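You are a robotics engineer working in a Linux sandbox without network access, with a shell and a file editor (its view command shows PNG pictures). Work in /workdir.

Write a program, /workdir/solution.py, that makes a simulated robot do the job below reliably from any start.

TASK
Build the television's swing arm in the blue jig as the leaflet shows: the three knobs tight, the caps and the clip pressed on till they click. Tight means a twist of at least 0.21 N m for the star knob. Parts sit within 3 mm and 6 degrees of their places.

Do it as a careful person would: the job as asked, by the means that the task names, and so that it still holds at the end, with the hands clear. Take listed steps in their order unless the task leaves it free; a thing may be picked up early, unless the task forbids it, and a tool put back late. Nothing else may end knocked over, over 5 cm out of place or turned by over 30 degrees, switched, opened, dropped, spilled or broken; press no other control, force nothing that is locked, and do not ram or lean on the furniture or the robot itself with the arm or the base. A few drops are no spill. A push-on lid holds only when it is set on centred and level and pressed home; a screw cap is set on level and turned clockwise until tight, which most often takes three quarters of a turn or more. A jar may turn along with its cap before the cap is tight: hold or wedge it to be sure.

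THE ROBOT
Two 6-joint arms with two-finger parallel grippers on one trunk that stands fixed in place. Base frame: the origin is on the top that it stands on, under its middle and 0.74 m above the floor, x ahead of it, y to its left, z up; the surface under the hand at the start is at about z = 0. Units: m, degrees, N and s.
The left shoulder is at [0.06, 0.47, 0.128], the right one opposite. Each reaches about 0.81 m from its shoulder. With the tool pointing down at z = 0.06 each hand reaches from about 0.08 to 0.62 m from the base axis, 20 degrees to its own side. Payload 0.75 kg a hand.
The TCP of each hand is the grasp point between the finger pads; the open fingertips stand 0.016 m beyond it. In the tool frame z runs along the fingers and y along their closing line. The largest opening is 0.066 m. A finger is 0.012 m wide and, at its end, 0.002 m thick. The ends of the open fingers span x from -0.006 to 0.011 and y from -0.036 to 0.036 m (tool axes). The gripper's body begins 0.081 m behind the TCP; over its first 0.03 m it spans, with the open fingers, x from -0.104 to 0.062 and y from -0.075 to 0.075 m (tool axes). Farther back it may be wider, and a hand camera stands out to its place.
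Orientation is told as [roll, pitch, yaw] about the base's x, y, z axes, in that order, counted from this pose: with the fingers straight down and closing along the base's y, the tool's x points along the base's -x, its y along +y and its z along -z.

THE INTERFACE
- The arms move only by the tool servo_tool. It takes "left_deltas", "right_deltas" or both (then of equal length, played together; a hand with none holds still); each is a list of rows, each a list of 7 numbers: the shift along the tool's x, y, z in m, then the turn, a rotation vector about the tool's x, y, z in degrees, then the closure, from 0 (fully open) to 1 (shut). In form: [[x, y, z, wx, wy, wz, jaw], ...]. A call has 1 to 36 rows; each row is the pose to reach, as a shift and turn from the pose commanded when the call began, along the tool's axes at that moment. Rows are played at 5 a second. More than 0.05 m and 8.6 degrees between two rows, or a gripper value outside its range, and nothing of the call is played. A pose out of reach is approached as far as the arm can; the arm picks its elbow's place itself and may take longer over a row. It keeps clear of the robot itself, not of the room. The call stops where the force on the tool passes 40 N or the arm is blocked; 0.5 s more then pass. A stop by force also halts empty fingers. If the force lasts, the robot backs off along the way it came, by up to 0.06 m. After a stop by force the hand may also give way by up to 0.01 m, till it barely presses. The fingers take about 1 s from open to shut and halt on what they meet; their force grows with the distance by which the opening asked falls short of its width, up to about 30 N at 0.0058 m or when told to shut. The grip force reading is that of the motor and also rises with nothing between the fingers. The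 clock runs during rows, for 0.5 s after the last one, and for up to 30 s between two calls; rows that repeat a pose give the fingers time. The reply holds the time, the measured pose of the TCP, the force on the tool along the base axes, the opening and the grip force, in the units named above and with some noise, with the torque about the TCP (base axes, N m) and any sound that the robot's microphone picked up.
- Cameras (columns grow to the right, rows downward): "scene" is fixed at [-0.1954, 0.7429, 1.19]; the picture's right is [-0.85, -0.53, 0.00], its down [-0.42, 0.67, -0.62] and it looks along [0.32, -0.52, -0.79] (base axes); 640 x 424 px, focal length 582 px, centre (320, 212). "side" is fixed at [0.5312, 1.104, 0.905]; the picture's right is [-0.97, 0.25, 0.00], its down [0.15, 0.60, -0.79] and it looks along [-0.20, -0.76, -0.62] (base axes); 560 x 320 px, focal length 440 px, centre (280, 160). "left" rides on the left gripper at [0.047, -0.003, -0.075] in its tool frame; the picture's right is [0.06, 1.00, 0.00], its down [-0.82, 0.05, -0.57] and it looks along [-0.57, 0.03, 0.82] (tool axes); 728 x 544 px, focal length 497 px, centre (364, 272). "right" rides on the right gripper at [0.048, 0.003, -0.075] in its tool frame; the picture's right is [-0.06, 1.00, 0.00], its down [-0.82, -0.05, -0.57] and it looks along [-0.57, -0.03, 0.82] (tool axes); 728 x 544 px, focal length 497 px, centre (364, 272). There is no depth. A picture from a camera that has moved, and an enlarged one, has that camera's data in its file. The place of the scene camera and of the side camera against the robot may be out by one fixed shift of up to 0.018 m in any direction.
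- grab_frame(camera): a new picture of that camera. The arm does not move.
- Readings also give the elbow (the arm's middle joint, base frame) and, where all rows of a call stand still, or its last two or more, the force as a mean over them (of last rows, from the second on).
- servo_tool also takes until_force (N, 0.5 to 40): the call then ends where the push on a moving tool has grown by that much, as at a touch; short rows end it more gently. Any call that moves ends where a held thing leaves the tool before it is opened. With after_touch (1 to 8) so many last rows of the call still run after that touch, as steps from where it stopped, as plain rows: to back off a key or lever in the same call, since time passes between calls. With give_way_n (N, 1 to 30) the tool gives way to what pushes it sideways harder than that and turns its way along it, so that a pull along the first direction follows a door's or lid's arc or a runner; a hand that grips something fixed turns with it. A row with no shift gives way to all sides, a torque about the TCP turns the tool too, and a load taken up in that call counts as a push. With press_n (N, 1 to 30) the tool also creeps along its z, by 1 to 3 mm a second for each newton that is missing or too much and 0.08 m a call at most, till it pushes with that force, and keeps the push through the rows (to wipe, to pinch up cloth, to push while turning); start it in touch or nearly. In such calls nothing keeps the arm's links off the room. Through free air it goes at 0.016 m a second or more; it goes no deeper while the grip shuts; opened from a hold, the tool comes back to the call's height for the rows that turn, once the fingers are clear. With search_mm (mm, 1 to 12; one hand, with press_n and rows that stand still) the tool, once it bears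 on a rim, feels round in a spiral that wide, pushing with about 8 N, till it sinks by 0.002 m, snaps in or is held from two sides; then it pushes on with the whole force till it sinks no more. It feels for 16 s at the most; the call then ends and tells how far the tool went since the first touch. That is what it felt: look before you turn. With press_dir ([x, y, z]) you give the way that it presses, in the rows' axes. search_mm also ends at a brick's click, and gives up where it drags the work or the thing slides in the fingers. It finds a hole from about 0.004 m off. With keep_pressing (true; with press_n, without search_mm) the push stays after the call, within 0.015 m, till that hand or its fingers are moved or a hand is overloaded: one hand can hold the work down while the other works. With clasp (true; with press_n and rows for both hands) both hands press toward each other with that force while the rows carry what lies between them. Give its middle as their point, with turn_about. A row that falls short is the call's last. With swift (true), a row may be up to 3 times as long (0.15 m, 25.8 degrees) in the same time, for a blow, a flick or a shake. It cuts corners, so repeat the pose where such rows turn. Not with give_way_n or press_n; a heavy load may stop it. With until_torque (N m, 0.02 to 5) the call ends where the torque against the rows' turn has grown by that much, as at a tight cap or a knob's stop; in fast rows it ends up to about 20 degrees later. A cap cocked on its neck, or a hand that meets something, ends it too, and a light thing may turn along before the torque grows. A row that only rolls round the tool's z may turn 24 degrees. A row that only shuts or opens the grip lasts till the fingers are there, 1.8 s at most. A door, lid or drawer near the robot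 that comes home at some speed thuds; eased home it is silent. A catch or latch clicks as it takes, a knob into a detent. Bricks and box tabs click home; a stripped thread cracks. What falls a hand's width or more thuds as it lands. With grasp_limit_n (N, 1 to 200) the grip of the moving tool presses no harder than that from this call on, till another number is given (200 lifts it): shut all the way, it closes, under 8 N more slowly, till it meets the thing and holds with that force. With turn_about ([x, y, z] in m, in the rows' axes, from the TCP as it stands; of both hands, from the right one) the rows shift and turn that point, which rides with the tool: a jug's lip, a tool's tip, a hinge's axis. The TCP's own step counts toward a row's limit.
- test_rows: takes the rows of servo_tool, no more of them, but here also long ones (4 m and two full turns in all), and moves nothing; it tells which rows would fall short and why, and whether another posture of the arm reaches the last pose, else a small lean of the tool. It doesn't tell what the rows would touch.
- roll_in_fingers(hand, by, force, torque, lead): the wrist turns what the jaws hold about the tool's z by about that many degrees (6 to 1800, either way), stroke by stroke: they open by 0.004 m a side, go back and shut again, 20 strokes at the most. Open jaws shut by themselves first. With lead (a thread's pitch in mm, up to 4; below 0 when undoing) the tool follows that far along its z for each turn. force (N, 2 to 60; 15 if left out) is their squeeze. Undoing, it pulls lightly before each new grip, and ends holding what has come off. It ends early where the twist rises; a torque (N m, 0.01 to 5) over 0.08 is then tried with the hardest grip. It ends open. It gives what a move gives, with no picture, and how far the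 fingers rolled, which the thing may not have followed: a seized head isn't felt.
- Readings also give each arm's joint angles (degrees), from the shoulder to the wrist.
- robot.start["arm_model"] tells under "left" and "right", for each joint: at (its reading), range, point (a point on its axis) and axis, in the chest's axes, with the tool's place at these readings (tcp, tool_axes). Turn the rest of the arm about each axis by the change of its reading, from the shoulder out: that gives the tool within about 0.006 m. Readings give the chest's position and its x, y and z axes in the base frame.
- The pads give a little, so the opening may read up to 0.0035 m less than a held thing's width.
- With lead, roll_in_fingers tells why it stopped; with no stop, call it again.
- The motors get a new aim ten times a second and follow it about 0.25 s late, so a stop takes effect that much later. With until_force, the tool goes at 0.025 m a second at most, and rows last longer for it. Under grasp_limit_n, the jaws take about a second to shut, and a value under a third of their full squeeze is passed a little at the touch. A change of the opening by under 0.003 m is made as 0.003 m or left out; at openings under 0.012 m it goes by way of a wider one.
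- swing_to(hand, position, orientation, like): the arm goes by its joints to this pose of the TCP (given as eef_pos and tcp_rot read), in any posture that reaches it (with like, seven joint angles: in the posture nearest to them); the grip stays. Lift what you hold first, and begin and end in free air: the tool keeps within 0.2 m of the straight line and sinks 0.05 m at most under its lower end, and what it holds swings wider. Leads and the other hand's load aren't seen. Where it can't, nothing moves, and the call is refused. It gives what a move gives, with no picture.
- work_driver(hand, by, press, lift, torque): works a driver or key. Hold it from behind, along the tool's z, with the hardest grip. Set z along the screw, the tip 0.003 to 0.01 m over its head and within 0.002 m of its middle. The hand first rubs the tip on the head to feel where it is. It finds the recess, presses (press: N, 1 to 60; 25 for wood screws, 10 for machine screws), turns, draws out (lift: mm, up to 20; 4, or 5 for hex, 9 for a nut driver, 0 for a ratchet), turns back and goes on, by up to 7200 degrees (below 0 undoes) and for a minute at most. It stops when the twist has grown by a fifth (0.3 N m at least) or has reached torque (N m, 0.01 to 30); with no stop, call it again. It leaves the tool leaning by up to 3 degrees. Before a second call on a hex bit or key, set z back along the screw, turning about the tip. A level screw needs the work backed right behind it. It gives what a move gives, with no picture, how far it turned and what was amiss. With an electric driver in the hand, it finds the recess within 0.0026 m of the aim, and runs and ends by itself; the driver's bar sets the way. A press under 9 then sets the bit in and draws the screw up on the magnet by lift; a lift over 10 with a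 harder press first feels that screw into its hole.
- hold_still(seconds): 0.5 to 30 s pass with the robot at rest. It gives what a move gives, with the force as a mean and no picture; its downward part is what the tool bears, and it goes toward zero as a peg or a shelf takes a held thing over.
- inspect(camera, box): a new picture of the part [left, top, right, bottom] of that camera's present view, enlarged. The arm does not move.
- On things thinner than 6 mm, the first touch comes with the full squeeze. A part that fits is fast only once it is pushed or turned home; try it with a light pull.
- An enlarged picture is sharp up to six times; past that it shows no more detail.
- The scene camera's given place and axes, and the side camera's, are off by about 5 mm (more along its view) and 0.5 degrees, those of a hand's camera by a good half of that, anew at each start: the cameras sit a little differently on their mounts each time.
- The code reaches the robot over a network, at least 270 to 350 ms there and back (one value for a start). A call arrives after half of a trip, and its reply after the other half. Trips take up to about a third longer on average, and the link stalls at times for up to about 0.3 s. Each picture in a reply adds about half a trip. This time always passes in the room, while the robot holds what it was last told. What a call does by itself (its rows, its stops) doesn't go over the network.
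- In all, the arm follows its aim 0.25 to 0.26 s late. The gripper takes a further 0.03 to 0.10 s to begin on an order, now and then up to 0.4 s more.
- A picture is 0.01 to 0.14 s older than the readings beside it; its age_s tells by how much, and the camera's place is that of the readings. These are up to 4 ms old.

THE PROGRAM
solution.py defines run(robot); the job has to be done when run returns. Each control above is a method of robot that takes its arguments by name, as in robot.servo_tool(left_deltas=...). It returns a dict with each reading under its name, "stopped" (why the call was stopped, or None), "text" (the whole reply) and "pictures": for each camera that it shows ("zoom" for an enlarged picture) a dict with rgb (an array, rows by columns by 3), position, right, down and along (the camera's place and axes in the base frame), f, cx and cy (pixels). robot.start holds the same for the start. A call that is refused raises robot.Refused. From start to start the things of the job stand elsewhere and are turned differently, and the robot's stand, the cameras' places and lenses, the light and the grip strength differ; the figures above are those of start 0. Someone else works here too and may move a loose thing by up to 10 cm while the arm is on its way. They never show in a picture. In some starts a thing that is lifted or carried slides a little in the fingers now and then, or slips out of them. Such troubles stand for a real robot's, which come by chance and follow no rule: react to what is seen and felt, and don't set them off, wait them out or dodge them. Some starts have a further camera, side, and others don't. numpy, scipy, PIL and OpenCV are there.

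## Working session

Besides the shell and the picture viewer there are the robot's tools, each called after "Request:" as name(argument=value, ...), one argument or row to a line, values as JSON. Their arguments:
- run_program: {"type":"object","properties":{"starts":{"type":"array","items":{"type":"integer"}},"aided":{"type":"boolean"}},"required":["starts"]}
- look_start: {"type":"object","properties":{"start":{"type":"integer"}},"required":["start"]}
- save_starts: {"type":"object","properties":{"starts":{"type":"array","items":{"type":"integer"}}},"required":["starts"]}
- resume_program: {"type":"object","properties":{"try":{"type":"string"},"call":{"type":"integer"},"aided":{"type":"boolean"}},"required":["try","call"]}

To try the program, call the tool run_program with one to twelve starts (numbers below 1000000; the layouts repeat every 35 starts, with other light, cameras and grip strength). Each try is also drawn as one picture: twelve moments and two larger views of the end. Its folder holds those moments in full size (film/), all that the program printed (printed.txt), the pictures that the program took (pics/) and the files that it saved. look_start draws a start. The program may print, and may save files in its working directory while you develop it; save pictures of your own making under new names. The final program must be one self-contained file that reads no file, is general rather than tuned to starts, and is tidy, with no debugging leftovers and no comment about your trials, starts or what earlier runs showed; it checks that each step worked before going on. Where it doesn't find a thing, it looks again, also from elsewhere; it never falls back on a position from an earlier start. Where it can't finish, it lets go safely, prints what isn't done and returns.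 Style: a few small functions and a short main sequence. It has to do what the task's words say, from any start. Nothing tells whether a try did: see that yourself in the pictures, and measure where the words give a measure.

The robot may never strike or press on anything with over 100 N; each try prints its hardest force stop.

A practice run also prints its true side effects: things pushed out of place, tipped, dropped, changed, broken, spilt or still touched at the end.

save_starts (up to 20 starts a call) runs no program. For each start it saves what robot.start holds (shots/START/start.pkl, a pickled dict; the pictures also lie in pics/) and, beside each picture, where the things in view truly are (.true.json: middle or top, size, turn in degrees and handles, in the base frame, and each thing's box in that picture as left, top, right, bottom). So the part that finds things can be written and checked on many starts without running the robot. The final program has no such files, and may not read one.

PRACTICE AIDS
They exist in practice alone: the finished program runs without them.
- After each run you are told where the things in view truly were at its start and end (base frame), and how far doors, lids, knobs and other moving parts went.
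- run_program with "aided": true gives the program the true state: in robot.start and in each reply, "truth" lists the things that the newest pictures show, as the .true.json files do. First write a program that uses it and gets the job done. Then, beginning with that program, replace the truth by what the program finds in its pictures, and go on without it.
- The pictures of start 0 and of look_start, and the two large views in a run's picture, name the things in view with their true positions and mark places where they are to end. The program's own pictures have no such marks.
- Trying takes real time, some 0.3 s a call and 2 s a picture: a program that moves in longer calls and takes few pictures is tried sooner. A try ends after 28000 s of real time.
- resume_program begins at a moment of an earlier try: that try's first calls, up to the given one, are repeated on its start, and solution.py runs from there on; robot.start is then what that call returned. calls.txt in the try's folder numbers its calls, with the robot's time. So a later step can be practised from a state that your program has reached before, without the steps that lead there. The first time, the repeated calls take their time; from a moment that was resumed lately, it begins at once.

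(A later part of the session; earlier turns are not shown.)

```bash
cd /workdir && ls && wc -l src/*.py dev/*.py && cat runs/012_start8/log.txt | tail -50 && cat runs/012_start8/printed.txt | tail -30
```

```text
dev
pics
runs
shots
solution.py
src
start0
view
    84 src/10_geom.py
   132 src/20_shape.py
   150 src/25_parts.py
   156 src/30_vision.py
   159 src/40_hand.py
    86 src/50_calibrate.py
   133 src/55_search.py
   163 src/60_cell.py
    80 src/70_handle.py
    76 dev/base.py
    50 dev/debug.py
     4 dev/e0.py
    45 dev/e1.py
    18 dev/e2.py
    20 dev/e3.py
    84 dev/lib.py
    26 dev/m1.py
    25 dev/m2.py
    32 dev/m3.py
    51 dev/m4.py
    52 dev/m5.py
    32 dev/m6.py
    13 dev/mont.py
    19 dev/p1.py
    25 dev/t1.py
     8 dev/t_survey.py
     6 dev/v1.py
     9 dev/v10.py
    13 dev/v11.py
     6 dev/v12.py
     9 dev/v13.py
    16 dev/v2.py
     4 dev/v3.py
    24 dev/v4.py
    10 dev/v5.py
     7 dev/v6.py
     9 dev/v7.py
     2 dev/v8.py
    16 dev/v9.py
  1854 total
[125 283s] over [ 1.7 -1.2 44.3 -0.1 -0.4  0. ]
[125 283s] SAVED 2 built
[126 283s] a_over 0.732 [ 1.4 -1.1 44.  -0.  -0.4  0.1] [ 1.3 -2.1 44.8  0.5 -0.5  0.1] [ 1.5 -0.7  2.4]
[126 283s] TRUE long arm [0.322, 0.136, 0.12] -104.0 0 [0.084, 0.155]
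[128 286s] a_edge 0.5511 [-0.5  1.1 16.2  0.2 -0.2  0.1] [-1.3 -0.5 17.   1.6  0.1  0.2] [ 0.4 -2.   6. ]
[128 286s] TRUE long arm [0.32, 0.137, 0.092] -104.0 4 [0.052, 0.133]
[130 288s] a_down 0.3393 [ 0.2 -0.6  7.3 -0.3 -0.5  0.1] [-0.8 -2.8 10.1  3.2 -1.   0.3] [ 1.2 -2.1 15.5]
[130 288s] TRUE long arm [0.32, 0.133, 0.085] -104.0 10 [0.036, 0.135]
[133 293s] TRUE long arm [0.32, 0.133, 0.085] -104.0 10 [0.036, 0.135]
[133 293s] a_work 0.5 [-0.4 -1.3  0.8 -0.3 -0.1 -0.1]
[133 293s] SAVED 3 built
[133 293s] step steel washer right -1.5  [ 0.338 -0.268  0.017] 0.0726 [0.18 0.   0.  ] 0.0 [74.033 33.897 81.522  2.247 66.61  -6.205]
[137 305s] a_take 0.8052 [-3.3 -2.   0.6  0.  -0.1  3. ]
[138 309s] at grip [-2.3 -1.2  0.5  0.2  0.1  0. ]
[139 310s] width 0.027 [-2.6 -1.1 -0.4  0.2  0.1  0. ]
[142 316s] a_held 0.8074 [ 0.5  0.   0.2 -0.2  2.2  0. ]
[143 319s] laid [ 1.1 -1.   0.7 -0.1  0.  -0.2]
[145 323s] step steel washer left -0.49 final [0.18 0.   0.  ] 0.0 [0.338 0.206 0.062] 0.0 [-43.617  10.882 105.563  -1.128  62.976  42.418]
[149 336s] a_take 0.6197 [ 1.5  1.3  0.2 -0.1  0.1 -3. ]
[150 338s] at grip [ 1.1  0.2 -0.3 -0.2 -0.   0.4]
[151 340s] width 0.0289 [-0.1 -0.  -0.2 -0.1  0.2  0.4]
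[154 346s] a_held 0.7706 [-0.1 -0.1 -0.2  0.5 -0.7  0. ]
[154 346s] b_work 0.4307 [ 0.   1.4  1.3  0.2 -0.4  0.3]
[155 349s] over [-0.4 -3.3 21.5 -0.2  0.4  0.1]
[155 349s] SAVED 3 built
[156 349s] a_over 0.7957 [-0.2 -3.1 21.4 -0.2  0.3  0.2] [-0.1 -2.9 21.7  0.1  0.6  0.2] [ 0.1 -0.2  2.9]
[156 349s] TRUE steel washer [0.338, 0.203, 0.088] 146.0 1 [0.085, 0.09]
[158 352s] a_edge 0.8144 [-0.6 -0.8 15.3 -0.3  0.3  0.1] [-0.6 -0.6 15.6  0.2  0.7  0.1] [ 0.7 -2.   5.6]
[158 352s] TRUE steel washer [0.337, 0.205, 0.082] 146.0 1 [0.079, 0.084]
[160 354s] a_down 0.7306 [-0.5 -1.1  1.6 -0.4  0.2  0.1] [-0.4 -1.   1.9 -0.2  0.4  0.1] [ 2.1 -2.1  6. ]
[160 354s] TRUE steel washer [0.337, 0.205, 0.068] 146.0 1 [0.066, 0.07]
[163 358s] TRUE steel washer [0.337, 0.205, 0.065] 147.0 0 [0.063, 0.067]
[163 358s] a_work 0.6426 [-0.2  0.8  1.3  0.  -0.5  0.6]
[163 358s] SAVED 4 built
[163 358s] step knob right -1.04  [ 0.468 -0.223  0.001] 0.6036 [0.18 0.   0.  ] 0.0 [74.005 33.066 82.063  2.247 66.9   13.768]
[166 371s] a_take 0.6887 [-1.5 -0.9  0.6 -0.1  1.1  0. ]
[167 373s] at grip [-2.5  0.6  0.6  0.2  0.7 -0.1]
[168 375s] width 0.0297 [-2.7  0.7 -0.1  0.2  0.7 -0.1]
[171 382s] a_held 0.6619 [-0.1 -0.2 -0.3 -0.3 -4.7 -0.6]
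[172 385s] laid [ 2.5 -2.3  1.2 -0.1 -0.6 -0.2]
[174 388s] step knob left -0.0 final [0.18 0.   0.  ] 0.0 [0.338 0.206 0.066] 0.0 [-43.376   9.862 105.205  -1.128  64.353 -17.34 ]
[179 401s] a_take 0.0311 [16.3 -2.1  0.5  0.  -0.   1.2]
[179 401s] Traceback (most recent call last):
  File "solution.py", line 1202, in run
    take(cell,step)
    ~~~~^^^^^^^^^^^
  File "solution.py", line 1076, in take
    raise Trouble(f"the {thing.name} is not where it was")
<run_path>.Trouble: the knob is not where it was
```

```bash
cd /workdir && cat src/10_geom.py src/20_shape.py src/25_parts.py
```

```text
"""Builds the television's swing arm in its jig."""
import collections
import copy
import functools
import itertools

import cv2
import numpy as np
from scipy import ndimage
from scipy.optimize import least_squares
from scipy.spatial import ConvexHull
from scipy.spatial.transform import Rotation

MM = 1e-3
UNITS = np.array([MM, MM, MM, 1, 1, 1])
UP = np.array([0., 0., 1.])
inv, norm = np.linalg.inv, np.linalg.norm


class Trouble(Exception):
    """A step did not work out."""


# ---------------------------------------------------------------- poses

def shift(x=0., y=0., z=0.):
    pose = np.eye(4)
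    pose[:3, 3] = x, y, z
    return pose


def turn(x=0., y=0., z=0.):
    """The pose of a rotation vector in degrees."""
    pose = np.eye(4)
    pose[:3, :3] = cv2.Rodrigues(np.radians([x, y, z], dtype=float))[0]
    return pose


def at(x=0., y=0., z=0., yaw=0.):
    """A level pose, in millimetres and degrees."""
    return shift(x * MM, y * MM, z * MM) @ turn(z=yaw)


def carry(pose, points):
    return points @ pose[:3, :3].T + pose[:3, 3]


def rotation_of(pose):
    return Rotation.from_matrix(pose[:3, :3]).as_rotvec(degrees=True)


def yaw_of(pose):
    return np.degrees(np.arctan2(pose[1, 0], pose[0, 0]))


def nudged(pose, step):
    """The pose shifted (m) and turned about its own origin (degrees), along the base axes."""
    out = turn(*step[3:]) @ pose
    out[:3, 3] = pose[:3, 3] + step[:3]
    return out


def gap(pose, goal):
    """The step that nudges pose onto goal."""
    return np.r_[goal[:3, 3] - pose[:3, 3], rotation_of(goal @ inv(pose))]


def unit(vectors):
    return vectors / (norm(vectors, axis=-1, keepdims=True) + 1e-12)


def wrapped(angle, period=360.):
    return (angle + period / 2) % period - period / 2


def second(pair):
    return pair[1]


def circle(count):
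    angles = (np.arange(count) + .5) * 2 * np.pi / count
    return np.c_[np.cos(angles), np.sin(angles), np.zeros(count)]


# ---------------------------------------------------------------- shapes

class Shape:
    """The edges of a thing and the convex solids that hide them. It is drawn up in millimetres."""

    def __init__(self, spacing=2.):
        self.spacing = spacing
        self.edges, self.marks = np.zeros((0, 6)), np.zeros((0, 6))
        self.flanks = np.zeros((0, 7))
        self.solids, self.points = [], np.zeros((0, 3))

    def _add(self, points, tangents, frame, drawn):
        rows = np.c_[carry(frame, points * MM), unit(tangents) @ frame[:3, :3].T]
        if drawn:
            self.marks = np.r_[self.marks, rows]
        else:
            self.edges = np.r_[self.edges, rows]

    def _along(self, a, b):
        count = int(norm(b - a) / self.spacing + .37) + 1
        return a + np.outer((np.arange(count) + .5) / count, b - a), np.tile(b - a, (count, 1))

    def path(self, corners, frame=np.eye(4), drawn=True):
        corners = np.array(corners, float)
        for a, b in zip(corners, corners[1:]):
            self._add(*self._along(a, b), frame, drawn)
        return self

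    def ring(self, radius, z, frame=np.eye(4), drawn=True):
        spokes = circle(max(12, int(6.3 * radius / self.spacing)))
        self._add(spokes * radius + UP * z, np.cross(UP, spokes), frame, drawn)
        return self

    def solid(self, outline, low, high, frame=np.eye(4)):
        """An upright body on a convex, counter-clockwise outline."""
        corners = np.array(outline, float)[:, :2]
        sides = np.roll(corners, -1, 0) - corners
        normals = np.r_[unit(np.c_[sides[:, 1], -sides[:, 0], 0 * sides[:, 0]]), [UP, -UP]]
        offsets = np.r_[(normals[:-2, :2] * corners).sum(1), high, -low] * MM
        self.solids.append(np.c_[normals, -offsets] @ inv(frame))
        self.points = np.r_[self.points, carry(frame, np.array([(*xy, z) for xy in corners for z in (low, high)]) * MM)]
        return self

    def hull(self, corners):
        self.solids.append(np.unique(ConvexHull(np.array(corners) * MM).equations.round(7), axis=0))
        self.points = np.r_[self.points, np.array(corners) * MM]
        return self

    def prism(self, outline, low, high, frame=np.eye(4)):
        for z in (low, high):
            self.path([(*corner, z) for corner in [*outline, outline[0]]], frame, False)
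        for corner in outline:
            self.path([(*corner, low), (*corner, high)], frame, False)
        return self.solid(outline, low, high, frame)

    def box(self, x0, x1, y0, y1, low, high, frame=np.eye(4)):
        return self.prism([(x0, y0), (x1, y0), (x1, y1), (x0, y1)], low, high, frame)

    def rod(self, radius, low, high, frame=np.eye(4)):
        centres, axes = self._along(UP * low, UP * high)
        rows = np.c_[carry(frame, centres * MM), unit(axes) @ frame[:3, :3].T, [radius * MM] * len(axes)]
        self.flanks = np.r_[self.flanks, rows]
        self.ring(radius, low, frame, False).ring(radius, high, frame, False)
        return self.solid(circle(20 if radius > 9 else 12) * radius * 1.01, low, high, frame)

    def join(self, other, pose=np.eye(4)):
        for name in ("edges", "marks", "flanks"):
            rows = getattr(other, name)
            rows = np.c_[carry(pose, rows[:, :3]), rows[:, 3:6] @ pose[:3, :3].T, rows[:, 6:]]
            setattr(self, name, np.r_[getattr(self, name), rows])
        self.solids += [planes @ inv(pose) for planes in other.solids]
        self.points = np.r_[self.points, carry(pose, other.points)]
        return self

    def crop(self, spot, radius):
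        """Keeps the lines near the spot."""
        for name in ("edges", "marks", "flanks"):
            rows = getattr(self, name)
            setattr(self, name, rows[norm(rows[:, :3] - spot, axis=1) < radius])

    def middle(self):
        return (self.points.min(0) + self.points.max(0)) / 2

    def radius(self):
        return norm(self.points - self.middle, axis=1).max()

    def planes(self):
        return np.concatenate(self.solids), np.cumsum([0] + [len(planes) for planes in self.solids[:-1]])

    def distance(self, points):
        """About how far the points lie outside the shape."""
        planes, starts = self.planes
        return np.maximum.reduceat(points @ planes[:, :3].T + planes[:, 3], starts, -1).min(-1)

    def trimmed(self):
        """Drops the edges that are buried in the shape or flush with its faces."""
        points, tangents = self.edges[:, None, :3], self.edges[:, None, 3:]
        across = unit(np.cross(tangents, [.31, .57, .76]))
        spokes = circle(16) * .7 * MM
        around = points + spokes[:, :1] * across + spokes[:, 1:2] * np.cross(tangents, across)
        inside = (self.distance(around) < 1e-6).sum(1)
        self.edges = self.edges[(abs(inside - 8) > 1) & (inside < 15)]
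        return self

    def hides(self, eye, points):
        planes, starts = self.planes
        ahead = self.middle - eye
        hidden = (unit(points - eye) @ ahead) ** 2 > ahead @ ahead - (self.radius + MM) ** 2
        if hidden.any():
            room = -(planes[:, :3] @ eye + planes[:, 3] + .25 * MM).astype(np.float32)[:, None]
            rate = planes[:, :3].astype(np.float32) @ (points[hidden] - eye).astype(np.float32).T + 1e-12
            share = room / rate
            enter, leave = np.where(rate < 0, share, 0), np.where(rate > 0, share, 1)
            hidden[hidden] = np.any([enter[a:b].max(0) < np.minimum(leave[a:b].min(0), 1)
                                     for a, b in zip(starts, [*starts[1:], None])], 0)
        return hidden

    def outline(self, eye):
        """Points and tangents of all its lines as seen from the eye, hidden or not."""
        centres, axes, radii = self.flanks[:, :3], self.flanks[:, 3:6], self.flanks[:, 6:]
        aside = np.cross(axes, eye - centres)
        lean = np.minimum(radii / (norm(aside, axis=1, keepdims=True) + 1e-9), 1)
        aside = unit(aside)
        middle, half = centres + radii * lean * np.cross(aside, axes), radii * np.sqrt(1 - lean ** 2) * aside
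        seen = lean[:, 0] < 1
        rows = np.r_[self.edges, self.marks, np.c_[middle + half, axes][seen], np.c_[middle - half, axes][seen]]
        return rows[:, :3], rows[:, 3:]


# ---------------------------------------------------------------- the things
# A part's origin lies on the face that it sits on, with z up as it is built in.

SIDEWAYS = turn(z=90) @ turn(x=90)
WASHER, FLANGE, LINK, POST = 4, 3, 22, 48.5
FIRST_SEAT = at(z=33, yaw=-14)
NEXT_SEAT = {"long arm": at(140, 0, LINK, 40), "short arm": at(110, 0, LINK, -76)}
STUDS, STUD_GAP, TAB = at(47, 0, LINK), 19, 5
SHEET, SHEET_MIDDLE = 3, at(16.5, 0, 8)
CLIP_SEAT = at(70, 0, LINK)


def with_post(shape, seat):
    return shape.rod(5.9, 0, 27.5, seat).rod(3.8, 27.5, POST - .5, seat)


def jig_shape():
    shape = Shape(3).box(-64.6, 325, -82.9, 56.4, 0, 11.3).box(-64.6, -49.6, -47.5, 47.5, 11.3, 81)
    shape.box(-49.6, -45, -38, 38, 14, 78).box(-45, 0, -17.7, 17.7, 11.3, 33).rod(17.7, 11.3, 33)
    for x in (-30, 310.6):
        for y in (-69.7, 47.1):
            shape.rod(4.3, 11.3, 14.1, at(x, y))
    frame = FIRST_SEAT
    for link, out in (("long arm", 118.3), ("short arm", 88.4), ("swivel head", 27.2)):
        frame = frame @ at(z=WASHER + FLANGE)
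        shape.box(-4.75, 4.75, -18.8, 18.8, 11.3 - frame[2, 3] / MM, 0, frame @ at(out))
        for side in (0, 180):
            horn = [(12.9, 0), (18.8, 0), (18.8, 11.2), (16, 11.2), (12.9, 6.2)]
            shape.prism(horn, -4.75, 4.75, frame @ at(out, yaw=side) @ SIDEWAYS)
        frame = frame @ NEXT_SEAT.get(link, np.eye(4))
    return with_post(shape, FIRST_SEAT).trimmed()


def link_shape(length):
    shape = Shape(2.5).rod(16.9, 0, LINK).rod(16.9, 0, LINK, at(length)).box(0, length, -11.7, 11.7, 0, LINK)
    return with_post(shape.ring(9.05, LINK), at(length, z=LINK)).trimmed()


def head_shape():
    shape = Shape().rod(16.95, 0, LINK).box(0, 40, -11.7, 11.7, 0, LINK).box(37, 58, -27.8, 27.8, 0, LINK - .5)
    for y in (STUD_GAP, -STUD_GAP):
        shape.rod(3.9, -.5, 16, STUDS @ at(y=y))
    return shape.ring(9.15, LINK).trimmed()


def knob_shape():
    shape = Shape(1.5).solid(circle(12) * 15.7, 4, 15).rod(6.2, 0, 17).ring(4.2, 17).ring(4.2, 0)
    angles = np.linspace(0, 2 * np.pi, 61)
    radii = 15.5 + 1.2 * np.cos(6 * angles)
    for z in (4, 15):
        shape.path(np.c_[radii * np.cos(angles), radii * np.sin(angles), z + 0 * angles])
    return shape


def plate_shape():
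    shape = Shape(2.5).box(-SHEET / 2, SHEET / 2, -57, 57, -48, 48, SHEET_MIDDLE).box(-8, 15, -28, 28, 0, TAB)
    for side in (1, -1):
        for end in (1, -1):
            shape.ring(4.4, TAB * (end > 0), at(y=side * STUD_GAP))
            for face in (1, -1):
                shape.ring(2.1, face * SHEET / 2, SHEET_MIDDLE @ at(0, 37.5 * side, 37.5 * end) @ SIDEWAYS)
    return shape.trimmed()


def clip_shape():
    shape = Shape(1.5).box(-7.6, 7.6, -15.4, 15.4, 0, 2.9).box(-7.6, 7.6, -8.8, 8.8, 11, 13.9)
    for side in (0, 180):
        shape.box(-7.6, 7.6, 12.6, 15.4, -13.5, 0, at(yaw=side)).box(-7.6, 7.6, 5.7, 8.8, 2.9, 11, at(yaw=side))
    return shape.trimmed()


def board_shape():
    shape = Shape(3).box(-94.8, 94.8, -55.9, 55.9, 0, 7.6)
    for x, y in itertools.product((-64, 0, 64), (-32, 32)):
        shape.solid(circle(8) * 10, 7.6, 18, at(x, y))
    return shape


def rack_shape():
    shape = Shape(3).box(-40, 16, -60, 60, 0, 5.8)
    return shape.box(2, 6.8, -60, 60, 5.8, 22.7).box(-6.8, -2, -60, 60, 5.8, 22.7).trimmed()


def leaflet_shape():
    shape = Shape(5).box(0, 3, -210, 210, 0, 297, at(z=3) @ turn(y=31))
    return shape.solid([(5, 0), (300, 0), (150, 235)], -210, 210, turn(x=90))


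def bench_shape():
    """The bench's top, with the walls behind it and to its right."""
    shape = Shape(20).path([(-710, -432, 0), (710, -432, 0), (710, 432, 0), (-710, 432, 0), (-710, -432, 0)])
    return shape.solid(circle(4) * 1000 + (1427, 0, 0), 0, 900).solid(circle(4) * 1000 + (0, 1150, 0), 0, 900)


def finger_shape(width, margin=0.):
    """The fingers in the tool's frame, as the hand's camera sees them."""
    shape = Shape(1.5)
    for side in (1, -1):
        corners = np.array([(16, 17.8, -20.5), (8.9, 1.6, 15.5), (8.9, 0, 15.5), (-1, 0, 15.5), (-22.9, 6.2, -44.5),
                            (-34, 9, -75), (-34, 43, -75), (27, 43, -75), (27, 9, -75)])
        knuckle = np.array([(x, y, z) for x, z in ((15, -28), (24, -35), (26, -48), (15, -80)) for y in (4, 60)])
        corners, knuckle = ((points + (0, width / 2 / MM, 0)) * (1, side, 1) for points in (corners, knuckle))
        shape.path(corners[:5]).path(corners[[2, 3, 2, 3]])
        for points in (corners, knuckle):
            shape.hull(np.concatenate([points + margin * step for step in np.r_[np.eye(3), -np.eye(3)]]))
    return shape


SHAPES = {
    "jig": jig_shape(), "rack": rack_shape(), "leaflet": leaflet_shape(), "bench": bench_shape(),
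    "pole": Shape(20).rod(55, 0, 45).rod(45, 45, 700), "arm's foot": Shape(20).rod(108, 0, 14).rod(75, 14, 170),
    "board": board_shape(),
    "long arm": link_shape(140), "short arm": link_shape(110), "swivel head": head_shape(),
    "nylon washer": Shape(1.5).rod(16, 0, WASHER).ring(6.3, WASHER),
    "steel washer": Shape(1.5).rod(15, 0, WASHER).ring(4.35, WASHER),
    "bush": Shape(1.5).rod(14, 0, 2.8).rod(8.73, 2.8, 22.8).ring(6.2, 22.8).ring(6.2, 0).trimmed(),
    "knob": knob_shape(), "plate": plate_shape(), "cap": Shape(1.2).rod(7.3, 0, 12.8).ring(4.2, 0),
    "clip": clip_shape(),
}

Kind = collections.namedtuple("Kind", "count colour period tilts")
KINDS = {  # period: the turn after which it looks the same, 0 if round; tilts: the ways to lie, about x and y
    "board": Kind(1, "brown", 180, [(0, 0)]), "rack": Kind(1, "brown", 360, [(0, 0)]),
    "swivel head": Kind(1, "red", 360, [(0, 0), (0, 165), (90, 0), (-90, 0), (0, 90)]),
    "long arm": Kind(1, "dark", 360, [(0, 0), (90, 0), (-90, 0)]),
    "clip": Kind(1, "green", 180, [(0, 90), (0, 0), (0, 180), (90, 0)]),
    "cap": Kind(2, "yellow", 0, [(0, 0), (0, 90), (0, 180)]),
    "bush": Kind(3, "brown", 0, [(0, 0), (0, 105), (0, 180)]),
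    "knob": Kind(3, "dark", 60, [(0, 0), (0, 180), (90, 0)]),
    "nylon washer": Kind(3, "grey", 0, [(0, 0)]), "steel washer": Kind(3, "grey", 0, [(0, 0)]),
    "short arm": Kind(1, "grey", 360, [(0, 0), (90, 0), (-90, 0)]),
    "plate": Kind(1, "grey", 360, [(0, 90), (0, -61), (0, -114)]),
}


class Thing:
    def __init__(self, name, pose, shape=None):
        self.name, self.shape = name, shape or SHAPES[name]
        self.move_to(pose)

    def move_to(self, pose):
        self.pose, self.back, self.middle = pose, inv(pose), carry(pose, self.shape.middle)

    def distance(self, points):
        return self.shape.distance(carry(self.back, points))

    def hides(self, eye, points):
        return self.shape.hides(carry(self.back, eye), carry(self.back, points))
```

```bash
cd /workdir && cat src/30_vision.py src/40_hand.py src/50_calibrate.py
```

```text
# ---------------------------------------------------------------- pictures

COLOURS = {  # the least and the most hue (degrees, from -60), saturation and brightness against the surroundings
    "blue": ((190, .25, .1), (235, 1, 2)), "green": ((85, .25, .08), (165, 1, 2)),
    "yellow": ((41, .35, .3), (68, 1, 2)), "brown": ((17, .3, .1), (48, 1, 2)),
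    "red": ((-20, .33, .15), (14, 1, 2)), "dark": ((-60, 0, 0), (300, .35, .66)),
}


class View:
    """A picture with the pose of its camera."""

    def __init__(self, picture):
        self.rgb, self.f = picture["rgb"], picture["f"]
        self.centre = np.array([picture["cx"], picture["cy"]]) - .5
        self.pose = shift(*picture["position"])
        axes = np.c_[picture["right"], picture["down"], picture["along"]]
        self.pose[:3, :3] = Rotation.from_matrix(axes).as_matrix()
        self.screens = []

    @functools.lru_cache(5)
    def tone(self):
        return np.log(cv2.GaussianBlur(self.rgb.astype(np.float32), (0, 0), .8) + 30)

    @functools.lru_cache(2)
    def ridges(self):
        """Padded half-size maps of the edges that run in each of eight directions."""
        small = cv2.resize(self.tone(), None, fx=.5, fy=.5, interpolation=cv2.INTER_AREA)
        dx, dy = (cv2.Scharr(small, -1, *order) / 32 for order in ((1, 0), (0, 1)))
        total = (dx ** 2 + dy ** 2).sum(2)
        shares = [((dx * c + dy * s) ** 2).sum(2) / (total + 1e-9) for c, s, _ in circle(16)[:8].tolist()]
        return [np.pad(share ** 3 * total / (total + .07 ** 2), 120) for share in shares]

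    @functools.lru_cache(26)
    def mask(self, colour):
        """The pixels of that colour; for "grey", those near an edge."""
        if colour == "grey":
            edges = cv2.morphologyEx(self.tone(), cv2.MORPH_GRADIENT, np.ones((3, 3))).max(2)
            return cv2.dilate(edges, np.ones((5, 5))) > .09
        shades = cv2.cvtColor(cv2.blur(self.rgb, (3, 3)) / self.hand.cast.astype(np.float32), cv2.COLOR_RGB2HSV)
        shades[..., 0] = (shades[..., 0] + 60) % 360 - 60
        shades[..., 2] /= ndimage.grey_closing(shades[..., 2], 201) + 1
        return cv2.inRange(shades, *COLOURS[colour]) > 0

    def project(self, points):
        local = carry(inv(self.pose), points)
        return self.centre + self.f * local[..., :2] / np.maximum(local[..., 2:], 1e-4)

    def ground(self, pixels, height=0.):
        """Where the rays through the pixels meet a level plane."""
        flat = (np.asarray(pixels) - self.centre) / self.f
        rays = flat @ self.pose[:3, :2].T + self.pose[:3, 2]
        return self.pose[:3, 3] + rays * (height - self.pose[2, 3]) / np.minimum(rays[..., 2:], -1e-3)

    def frames(self, points, margin=3):
        pixels = self.project(points)
        return ((pixels > margin) & (pixels < np.array(self.rgb.shape[1::-1]) - 1 - margin)).all(-1)

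    def shows(self, points):
        """Which points lie in the picture, and not behind one of the known things that screen it."""
        seen, eye = self.frames(points), self.pose[:3, 3]
        if self.screens and seen.any():
            aheads = np.array([thing.middle for thing in self.screens]) - eye
            nearest = (aheads ** 2).sum(1) - ((unit(points[seen] - eye) @ aheads.T) ** 2).max(0)
            for thing, miss in zip(self.screens, nearest):
                if miss < thing.shape.radius ** 2:
                    seen[seen] = ~thing.hides(eye, points[seen])
        return seen

    def lines(self, shape, pose):
        """The shape's lines that show in the picture, in its own frame."""
        eye = carry(inv(pose), self.pose[:3, 3])
        points, tangents = shape.outline(eye)
        seen = self.shows(carry(pose, points))
        seen[seen] = ~shape.hides(eye, points[seen])
        return points[seen], tangents[seen]

    def trace(self, lines, pose):
        """The lines' pixels and the directions across them."""
        points, tangents = lines
        pixels = self.project(carry(pose, points))
        ahead = unit(self.project(carry(pose, points + 1e-4 * tangents)) - pixels)
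        return pixels, ahead[:, ::-1] * (1, -1)

    def contrast(self, pixels, normals, reach):
        """The edge strength across each line, from -reach to reach pixels."""
        spots = pixels[:, None] + np.arange(-reach - 1, reach + 2)[:, None] * normals[:, None]
        ahead = (normals[:, ::-1] * (1, -1))[:, None]
        tones = sum(cv2.remap(self.tone(), (spots + k * ahead).astype(np.float32), None, cv2.INTER_LINEAR,
                              borderMode=cv2.BORDER_REPLICATE) for k in (-1.5, 0, 1.5))
        return norm(tones[:, 2:] - tones[:, :-2], axis=2) / 6

    def nearest_edges(self, pixels, normals, spread):
        """For each line the offset to the likeliest edge, and a weight for it."""
        reach = int(2.5 * spread) + 2
        profile = self.contrast(pixels, normals, reach)
        before, peak, after = profile[:, :-2], profile[:, 1:-1], profile[:, 2:]
        offsets = np.arange(1 - reach, reach) + (before - after) / (2 * np.minimum(before + after - 2 * peak, -1e-6))
        strength = peak ** 2 / (peak ** 2 + .035 ** 2) * (.8 + .2 * np.minimum(peak / .2, 1))
        weights = strength * np.exp(-.5 * (offsets / spread) ** 2) * ((peak >= before) & (peak > after))
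        best = np.arange(len(pixels)), weights.argmax(1)
        return np.clip(offsets[best], -reach, reach), weights[best]

    def best_slide(self, pixels, normals, reach):
        """The shift in pixels that lays the lines on edges best, and how well it does so."""
        reach, ridges = min(int(reach / 2), 119), self.ridges()
        kinds = (np.arctan2(normals[:, 1], normals[:, 0]) % np.pi / np.pi * 8).astype(int) % 8
        every = len(pixels) // 250 + 1
        corners = np.round((pixels[::every] - .5) / 2).astype(int) + 120 - reach
        score = sum(ridges[k][v:v + 2 * reach + 1, u:u + 2 * reach + 1]
                    for k, (u, v) in zip(kinds[::every], corners)) / len(corners)
        _, best, _, spot = cv2.minMaxLoc(score)
        return 2. * (np.array(spot) - reach), best


def slide(view, shape, pose, reach):
    """The pose moved level, by up to about reach, to where the shape's lines meet edges best; with a score."""
    lines = view.lines(shape, pose)
    if len(lines[0]) < 8:
        return pose, 0.
    middle = carry(pose, lines[0].mean(0))
    step, score = view.best_slide(*view.trace(lines, pose), reach * view.f / norm(middle - view.pose[:3, 3]))
    return shift(*(view.ground(view.project(middle) + step, middle[2]) - middle)) @ pose, score


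def fit(views, shape, guess, slack, spread=4., pivot=None):
    """Lays the shape's lines on the edges that are within about spread pixels. The slack tells how far the guess
    may be off, as three shifts (mm) and turns (degrees) about the pivot. Gives the pose and the share of lines met."""
    pose = pivot = shift(*carry(guess, shape.middle)) if pivot is None else pivot
    shape = Shape().join(shape, inv(pivot) @ guess)
    scale = np.array(slack) * ([MM] * 3 + [np.pi / 180] * 3)
    for round_, spread in enumerate([*np.geomspace(spread, 1, int(3 * np.log(spread)) + 2), 1]):
        if round_ % 3 == 0:
            sights = [(view, view.lines(shape, pose)) for view in views]
            sights = [sight for sight in sights if len(sight[1][0]) >= 8]
        if not sights:
            return guess, 0.
        terms = [edge_terms(view, lines, pose, spread) for view, lines in sights]
        slopes, offsets, weights = (np.concatenate(column) for column in zip(*terms))
        slopes = slopes * scale
        strayed = gap(np.eye(4), inv(pivot) @ pose) / UNITS / slack
        trust = weights * min(1., 150 / len(weights)) / spread
        step = np.linalg.solve(slopes.T * trust @ slopes + np.eye(6), slopes.T * trust @ offsets - strayed) * scale
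        pose = pose @ shift(*step[:3]) @ turn(*np.degrees(step[3:]))
    return pose @ inv(pivot) @ guess, weights.mean()


def edge_terms(view, lines, pose, spread):
    """How each line moves with the pose, how far it lies from its edge, and that edge's weight."""
    pixels, normals = view.trace(lines, pose)
    relative = inv(view.pose) @ pose
    local = carry(relative, lines[0])
    pull = np.c_[normals, -(normals * local[:, :2]).sum(1) / local[:, 2]] * view.f / local[:, 2:] @ relative[:3, :3]
    return np.c_[pull, np.cross(lines[0], pull)], *view.nearest_edges(pixels, normals, spread)


# ---------------------------------------------------------------- the arms

DOWN = turn(y=180)
TIP, PAD = at(4, 0, 15.5), at(2.5, 0, 10.5)
OPEN, HIGH = .066, .26
UPPER_ARM, FOREARM, WRIST = (.05955, .3), .3, .1997
JOINT_RANGE = np.array([[-140, -75, 24, -165, 12, -170], [140, 66, 160, 165, 122, 170]])
TRAIL = np.array([[.2, 1.2, .3, .2, .75, .15], [-.2, -.1, -.4, -.2, .2, -.15]])  # turning back, turning on
JOINT_STEP = np.array([5., 3.5, 5., 8., 8., 8.])


def forward(joints):
    """The tool's pose from the shoulder."""
    waist, shoulder, elbow, roll, bend, twist = joints
    return (turn(z=waist) @ turn(y=shoulder) @ shift(UPPER_ARM[0], 0, UPPER_ARM[1]) @ turn(y=elbow - 90)
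            @ shift(FOREARM) @ turn(x=roll) @ turn(y=bend) @ turn(x=twist) @ shift(WRIST) @ turn(y=90))


def inverse(pose):
    """The joint angles for a tool pose from the shoulder; out of reach, the elbow comes out straight."""
    wrist = pose[:3, 3] - WRIST * pose[:3, 2]
    upper, crank, span = np.hypot(*UPPER_ARM), np.arctan2(*UPPER_ARM), norm(wrist)
    spread = np.arccos(np.clip([(upper ** 2 + span ** 2 - FOREARM ** 2) / (2 * upper * span),
                                (upper ** 2 + FOREARM ** 2 - span ** 2) / (2 * upper * FOREARM)], -1, 1))
    waist, shoulder, elbow = np.degrees([np.arctan2(wrist[1], wrist[0]),
                                         np.arctan2(norm(wrist[:2]), wrist[2]) - spread[0] - crank,
                                         np.pi - spread[1] + crank])
    rest = turn(y=90 - shoulder - elbow) @ turn(z=-waist) @ pose
    return np.r_[waist, shoulder, elbow, np.degrees([np.arctan2(rest[1, 2], -rest[2, 2]),
                                                     np.arccos(np.clip(rest[0, 2], -1, 1)),
                                                     np.arctan2(rest[0, 1], -rest[0, 0])])]


class Hand:
    """One arm. Poses are true ones: the readings put right by the arm's flaws."""

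    def __init__(self, robot, side):
        self.robot, self.side = robot, side
        self.shoulder = np.add(robot.start["chest position"], robot.start["arm_model"][side]["point"][1])
        self.flaws, self.cast = np.zeros(12), np.ones(3)
        self.home = shift(.3, self.shoulder[1] * .95, HIGH) @ DOWN
        self.part = self.held = None
        self.opening = OPEN
        self.note(robot.start)
        self.aim = self.joints - (0, 0, 0, 0, .4, 0)
        picture = robot.grab_frame(camera=side)["pictures"][side]
        self.eye = self.mount = inv(shift(*self.shoulder) @ forward(self.joints)) @ View(picture).pose

    def note(self, reply):
        pose = shift(*(reply[self.side + "_eef_pos"] - self.shoulder))
        pose[:3, :3] = Rotation.from_euler("xyz", reply[self.side + "_tcp_rot"], degrees=True).as_matrix()
        self.joints, self.width = inverse(pose @ DOWN), reply[self.side + "_width"]
        self.force = np.array(reply[self.side + "_ft_force"])
        return reply

    def pose_at(self, joints):
        return shift(*(self.shoulder + self.flaws[6:9] * MM)) @ forward(joints + self.flaws[:6])

    def joints_for(self, pose):
        return inverse(shift(*-(self.shoulder + self.flaws[6:9] * MM)) @ pose) - self.flaws[:6]

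    @property
    def pose(self):
        return self.pose_at(self.joints)

    def oddness(self):
        """The flaws, and the error that they leave at rest, in units of what is usual."""
        rest = inverse(shift(.3, 0, .08) @ DOWN)
        error = (forward(rest + self.flaws[:6]) - forward(rest))[:3, 3] / MM + self.flaws[6:9]
        return np.r_[self.flaws[:6] / (.7, .7, .7, 3, 3, 3), error / 4, self.flaws[9:] / .4]

    def leeway(self, pose):
        """The degrees left to the nearest joint limit at this pose; below zero it is out of reach."""
        joints = self.joints_for(pose)
        return min((joints - JOINT_RANGE[0]).min(), (JOINT_RANGE[1] - joints).min())

    def raised(self, pose, height):
        """The pose lifted to the height, and drawn in as far as the arm's reach asks."""
        inward = unit((self.shoulder - pose[:3, 3]) * (1, 1, 0))
        poses = [shift(*(UP * max(height - pose[2, 3], 0) + inward * pull)) @ pose for pull in np.arange(0, .2, .005)]
        return next((lifted for lifted in poses if self.leeway(lifted) >= min(0, self.leeway(pose))), pose)

    def look(self):
        view = View(self.robot.grab_frame(camera=self.side)["pictures"][self.side])
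        view.joints = self.joints = inverse(shift(*-self.shoulder) @ view.pose @ inv(self.mount))
        view.hand, view.fingers = self, finger_shape(self.width, .8)
        return self.placed(view)

    def placed(self, view):
        """Gives a picture of this hand the camera pose that is now believed in."""
        tool = self.pose_at(view.joints)
        view.pose, view.screens = tool @ turn(*self.flaws[9:]) @ self.eye, [Thing("fingers", tool, view.fingers)]
        return view

    def play(self, aims, **options):
        """One call of servo_tool through these joint angles."""
        back = inv(forward(self.aim))
        rows = [[*gap(np.eye(4), back @ forward(aim)).tolist(), float(1 - self.opening / OPEN)] for aim in aims]
        reply = self.note(self.robot.servo_tool(**{self.side + "_deltas": rows}, **options))
        self.aim = self.joints if reply["stopped"] else aims[-1]
        return reply

    def line(self, start, goal):
        count = int(max(abs(gap(start, goal)) / ([.015] * 3 + [5] * 3))) + 1
        return [self.joints_for(nudged(start, gap(start, goal) * k / count)) for k in range(1, count + 1)]

    def rows_along(self, route, pace):
        """Aims that lead through the route's joint angles, easing in and out, and ahead of the joints' friction."""
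        route = np.array([self.joints, *route])
        leads = [self.aim - self.joints]
        for step in np.diff(route, axis=0):
            share = np.minimum(abs(step) / .3, 1)
            leads.append(leads[-1] * (1 - share) - share * np.where(step > 0, TRAIL[1], TRAIL[0]))
        aims = route + leads
        poses = [forward(aim) for aim in aims]
        steps = np.array([gap(a, b) for a, b in zip(poses, poses[1:])])
        cost = np.c_[abs(np.diff(aims, axis=0)) / JOINT_STEP, norm(steps[:, :3], axis=1) / .042,
                     norm(steps[:, 3:], axis=1) / 7.8].max(1) + 1e-6
        ease = np.arange(int(cost.sum() / pace + min(2.9, 1 + cost.sum() / pace))) + 1
        speeds = np.minimum(np.minimum(ease, ease[::-1]), 2.5)
        marks = np.cumsum(speeds) / speeds.sum() * cost.sum()
        return np.array([np.interp(marks, np.r_[0, np.cumsum(cost)], column) for column in aims.T]).T, leads[-1]

    def follow(self, route, pace=1., free=True):
        """Goes through the route; tells whether no stop came. A free move also shows where the aim truly lies."""
        aims, lead = self.rows_along(route, pace)
        for first in range(0, len(aims), 21):
            if self.play(aims[first:first + 21])["stopped"]:
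                return False
        if free:
            driven = np.isclose(-lead, TRAIL, atol=.02).any(0) & (np.ptp(aims, axis=0) > 1.5)
            within = np.clip(self.aim, self.joints - TRAIL[0] - .3, self.joints - TRAIL[1] + .3)
            self.aim = np.where(driven, self.joints + lead, within)
        return True

    def swing(self, goal):
        """Goes to the pose by the joints."""
        if not any(self.follow(np.linspace(self.joints, self.joints_for(goal), 13)[1:], pace) for pace in (1, .5, .3)):
            raise Trouble(f"the {self.side} arm is held up")

    def glide(self, goal, pace=.5, free=True):
        """Goes straight to the pose."""
        if self.leeway(goal) < -4:
            raise Trouble(f"the {self.side} hand does not reach")
        return self.follow(self.line(self.pose, goal), pace, free)

    def press(self, force, search=None, seconds=2.):
        """Pushes straight down, feeling round for a hole if asked to. Gives the reply's words."""
        options = {"search_mm": search} if search else {}
        direction = -forward(self.aim)[2, :3]
        reply = self.play([self.aim] * int(5 * seconds), press_n=force, press_dir=direction.tolist(), **options)
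        return reply["text"]

    def set_jaws(self, opening, **options):
        self.opening = min(max(opening, 0.), OPEN)
        self.play([self.aim], **options)
        return self.width


# ---------------------------------------------------------------- getting to know the arms

SURVEY = [(.30, 0, 0), (.30, -15, 60), (.22, -15, 120), (.32, -15, 110), (.38, -45, 60), (.46, -50, 60),
          (.38, -60, 25), (.46, -72, 0), (.46, -42, -50), (.46, -45, -120), (.22, -5, -120), (.22, -45, -60)]


def survey(hand, aside=0):
    """Pictures of the hand's side of the bench from high up."""
    side, views = np.sign(hand.shoulder[1]), []
    for reach, bearing, twist in SURVEY:
        goal = shift(*hand.shoulder[:2], HIGH) @ turn(z=side * bearing) @ shift(reach) @ turn(z=side * twist + aside)
        hand.swing(goal @ DOWN)
        views.append(hand.look())
    return views


def find_eye(hand, views):
    """Sets the camera's place on the hand by the open fingers, which stand out in the mean of the views,
    and its colour cast by the grey bench."""
    mean = copy.copy(views[0])
    mean.rgb = np.exp(sum(np.log(view.rgb + np.float32(30)) for view in views) / len(views)) - 30
    mean.pose, mean.screens = hand.mount, []
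    fingers = finger_shape(OPEN)
    starts = [hand.mount @ at(*step) @ inv(hand.mount) for step in itertools.product((-3, 3), (-3, 3), (-10, 0, 10))]
    fits = [fit([mean], fingers, start, (20, 20, 20, .3, .3, .3), 18, TIP) for start in starts]
    hand.eye = inv(max(fits, key=second)[0]) @ hand.mount
    tones = np.log(np.concatenate([view.rgb[:150:6, ::6].reshape(-1, 3) for view in views]) + 1.)
    tones = tones[(tones.min(1) > 4.3) & (tones.max(1) < 5.4)]
    tints = tones - tones.mean(1, keepdims=True)
    hand.cast = np.exp(np.median(tints[norm(tints - np.median(tints, 0), axis=1) < .12], 0))


def guess_jig(views):
    """The two ways in which the jig may lie on the large blue patch before the robot."""
    grid = np.mgrid[100:550:6, -420:420:6, 11:12].T[0] * MM
    votes = np.zeros(grid.shape[:2])
    for view in views:
        seen = view.shows(grid)
        columns, rows = view.project(grid[seen]).astype(int).T
        votes[seen] += view.mask("blue")[rows, columns] - .5
    labels, count = ndimage.label(ndimage.binary_opening(votes > 0, iterations=3))
    if not count:
        raise Trouble("the jig is not in sight")
    patch = grid[labels == np.bincount(labels[labels > 0]).argmax()]
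    middle, (length, breadth), yaw = cv2.minAreaRect(patch[:, :2].astype(np.float32) / MM)
    return [at(*middle, 0, yaw + 90 * (length < breadth) + flip) @ at(-130, 13) for flip in (0, 180)]


def sighting(view, shape, pose, doubt):
    """Where a large shape seems to be, from a camera that may be off by so many degrees; with a score."""
    yaws = np.arange(-(doubt // 2), doubt // 2 + 1) * 2.5
    start, _ = max((slide(view, shape, pose @ turn(z=yaw), .012 * doubt) for yaw in yaws), key=second)
    return fit([view], shape, start, np.array([4, 4, 4, .8, .8, .8]) * doubt, 3 + 2.5 * doubt)


def calibrate(hands, views, jig, sightings):
    """Sets the flaws of both arms so that their sightings of the jig agree. Gives the jig's pose."""
    traces = []
    for view, (pose, score) in zip(views, sightings):
        points, tangents = view.lines(SHAPES["jig"], pose)
        if score > .45 and len(points) > 150:
            every = len(points) // 50
            traces.append((view, points[::every], *view.trace((points[::every], tangents[::every]), pose)))
    if any(sum(view.hand is hand for view, *_ in traces) < 2 for hand in hands):
        raise Trouble("the jig is not seen well")

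    def errors(values):
        for hand, flaws in zip(hands, values[3:].reshape(2, -1)):
            hand.flaws = flaws
        return np.concatenate([hand.oddness() for hand in hands] + [
            np.arcsinh(((view.hand.placed(view).project(carry(jig @ at(*values[:2], 0, values[2]), points))
                         - pixels) * normals).sum(1) / 3) / 1.5 for view, points, pixels, normals in traces])

    values = least_squares(errors, np.r_[0, 0, 0, hands[0].flaws, hands[1].flaws], ftol=1e-3).x
    errors(values)
    for view in views:
        view.hand.placed(view)
    return jig @ at(*values[:2], 0, values[2])


def find_jig(hands, views):
    ways = [(jig, [sighting(view, SHAPES["jig"], jig, 4) for view in views]) for jig in guess_jig(views)]
    jig = calibrate(hands, views, *max(ways, key=lambda way: sum(map(second, way[1]))))
    return calibrate(hands, views, jig, [sighting(view, SHAPES["jig"], jig, 1) for view in views])
```

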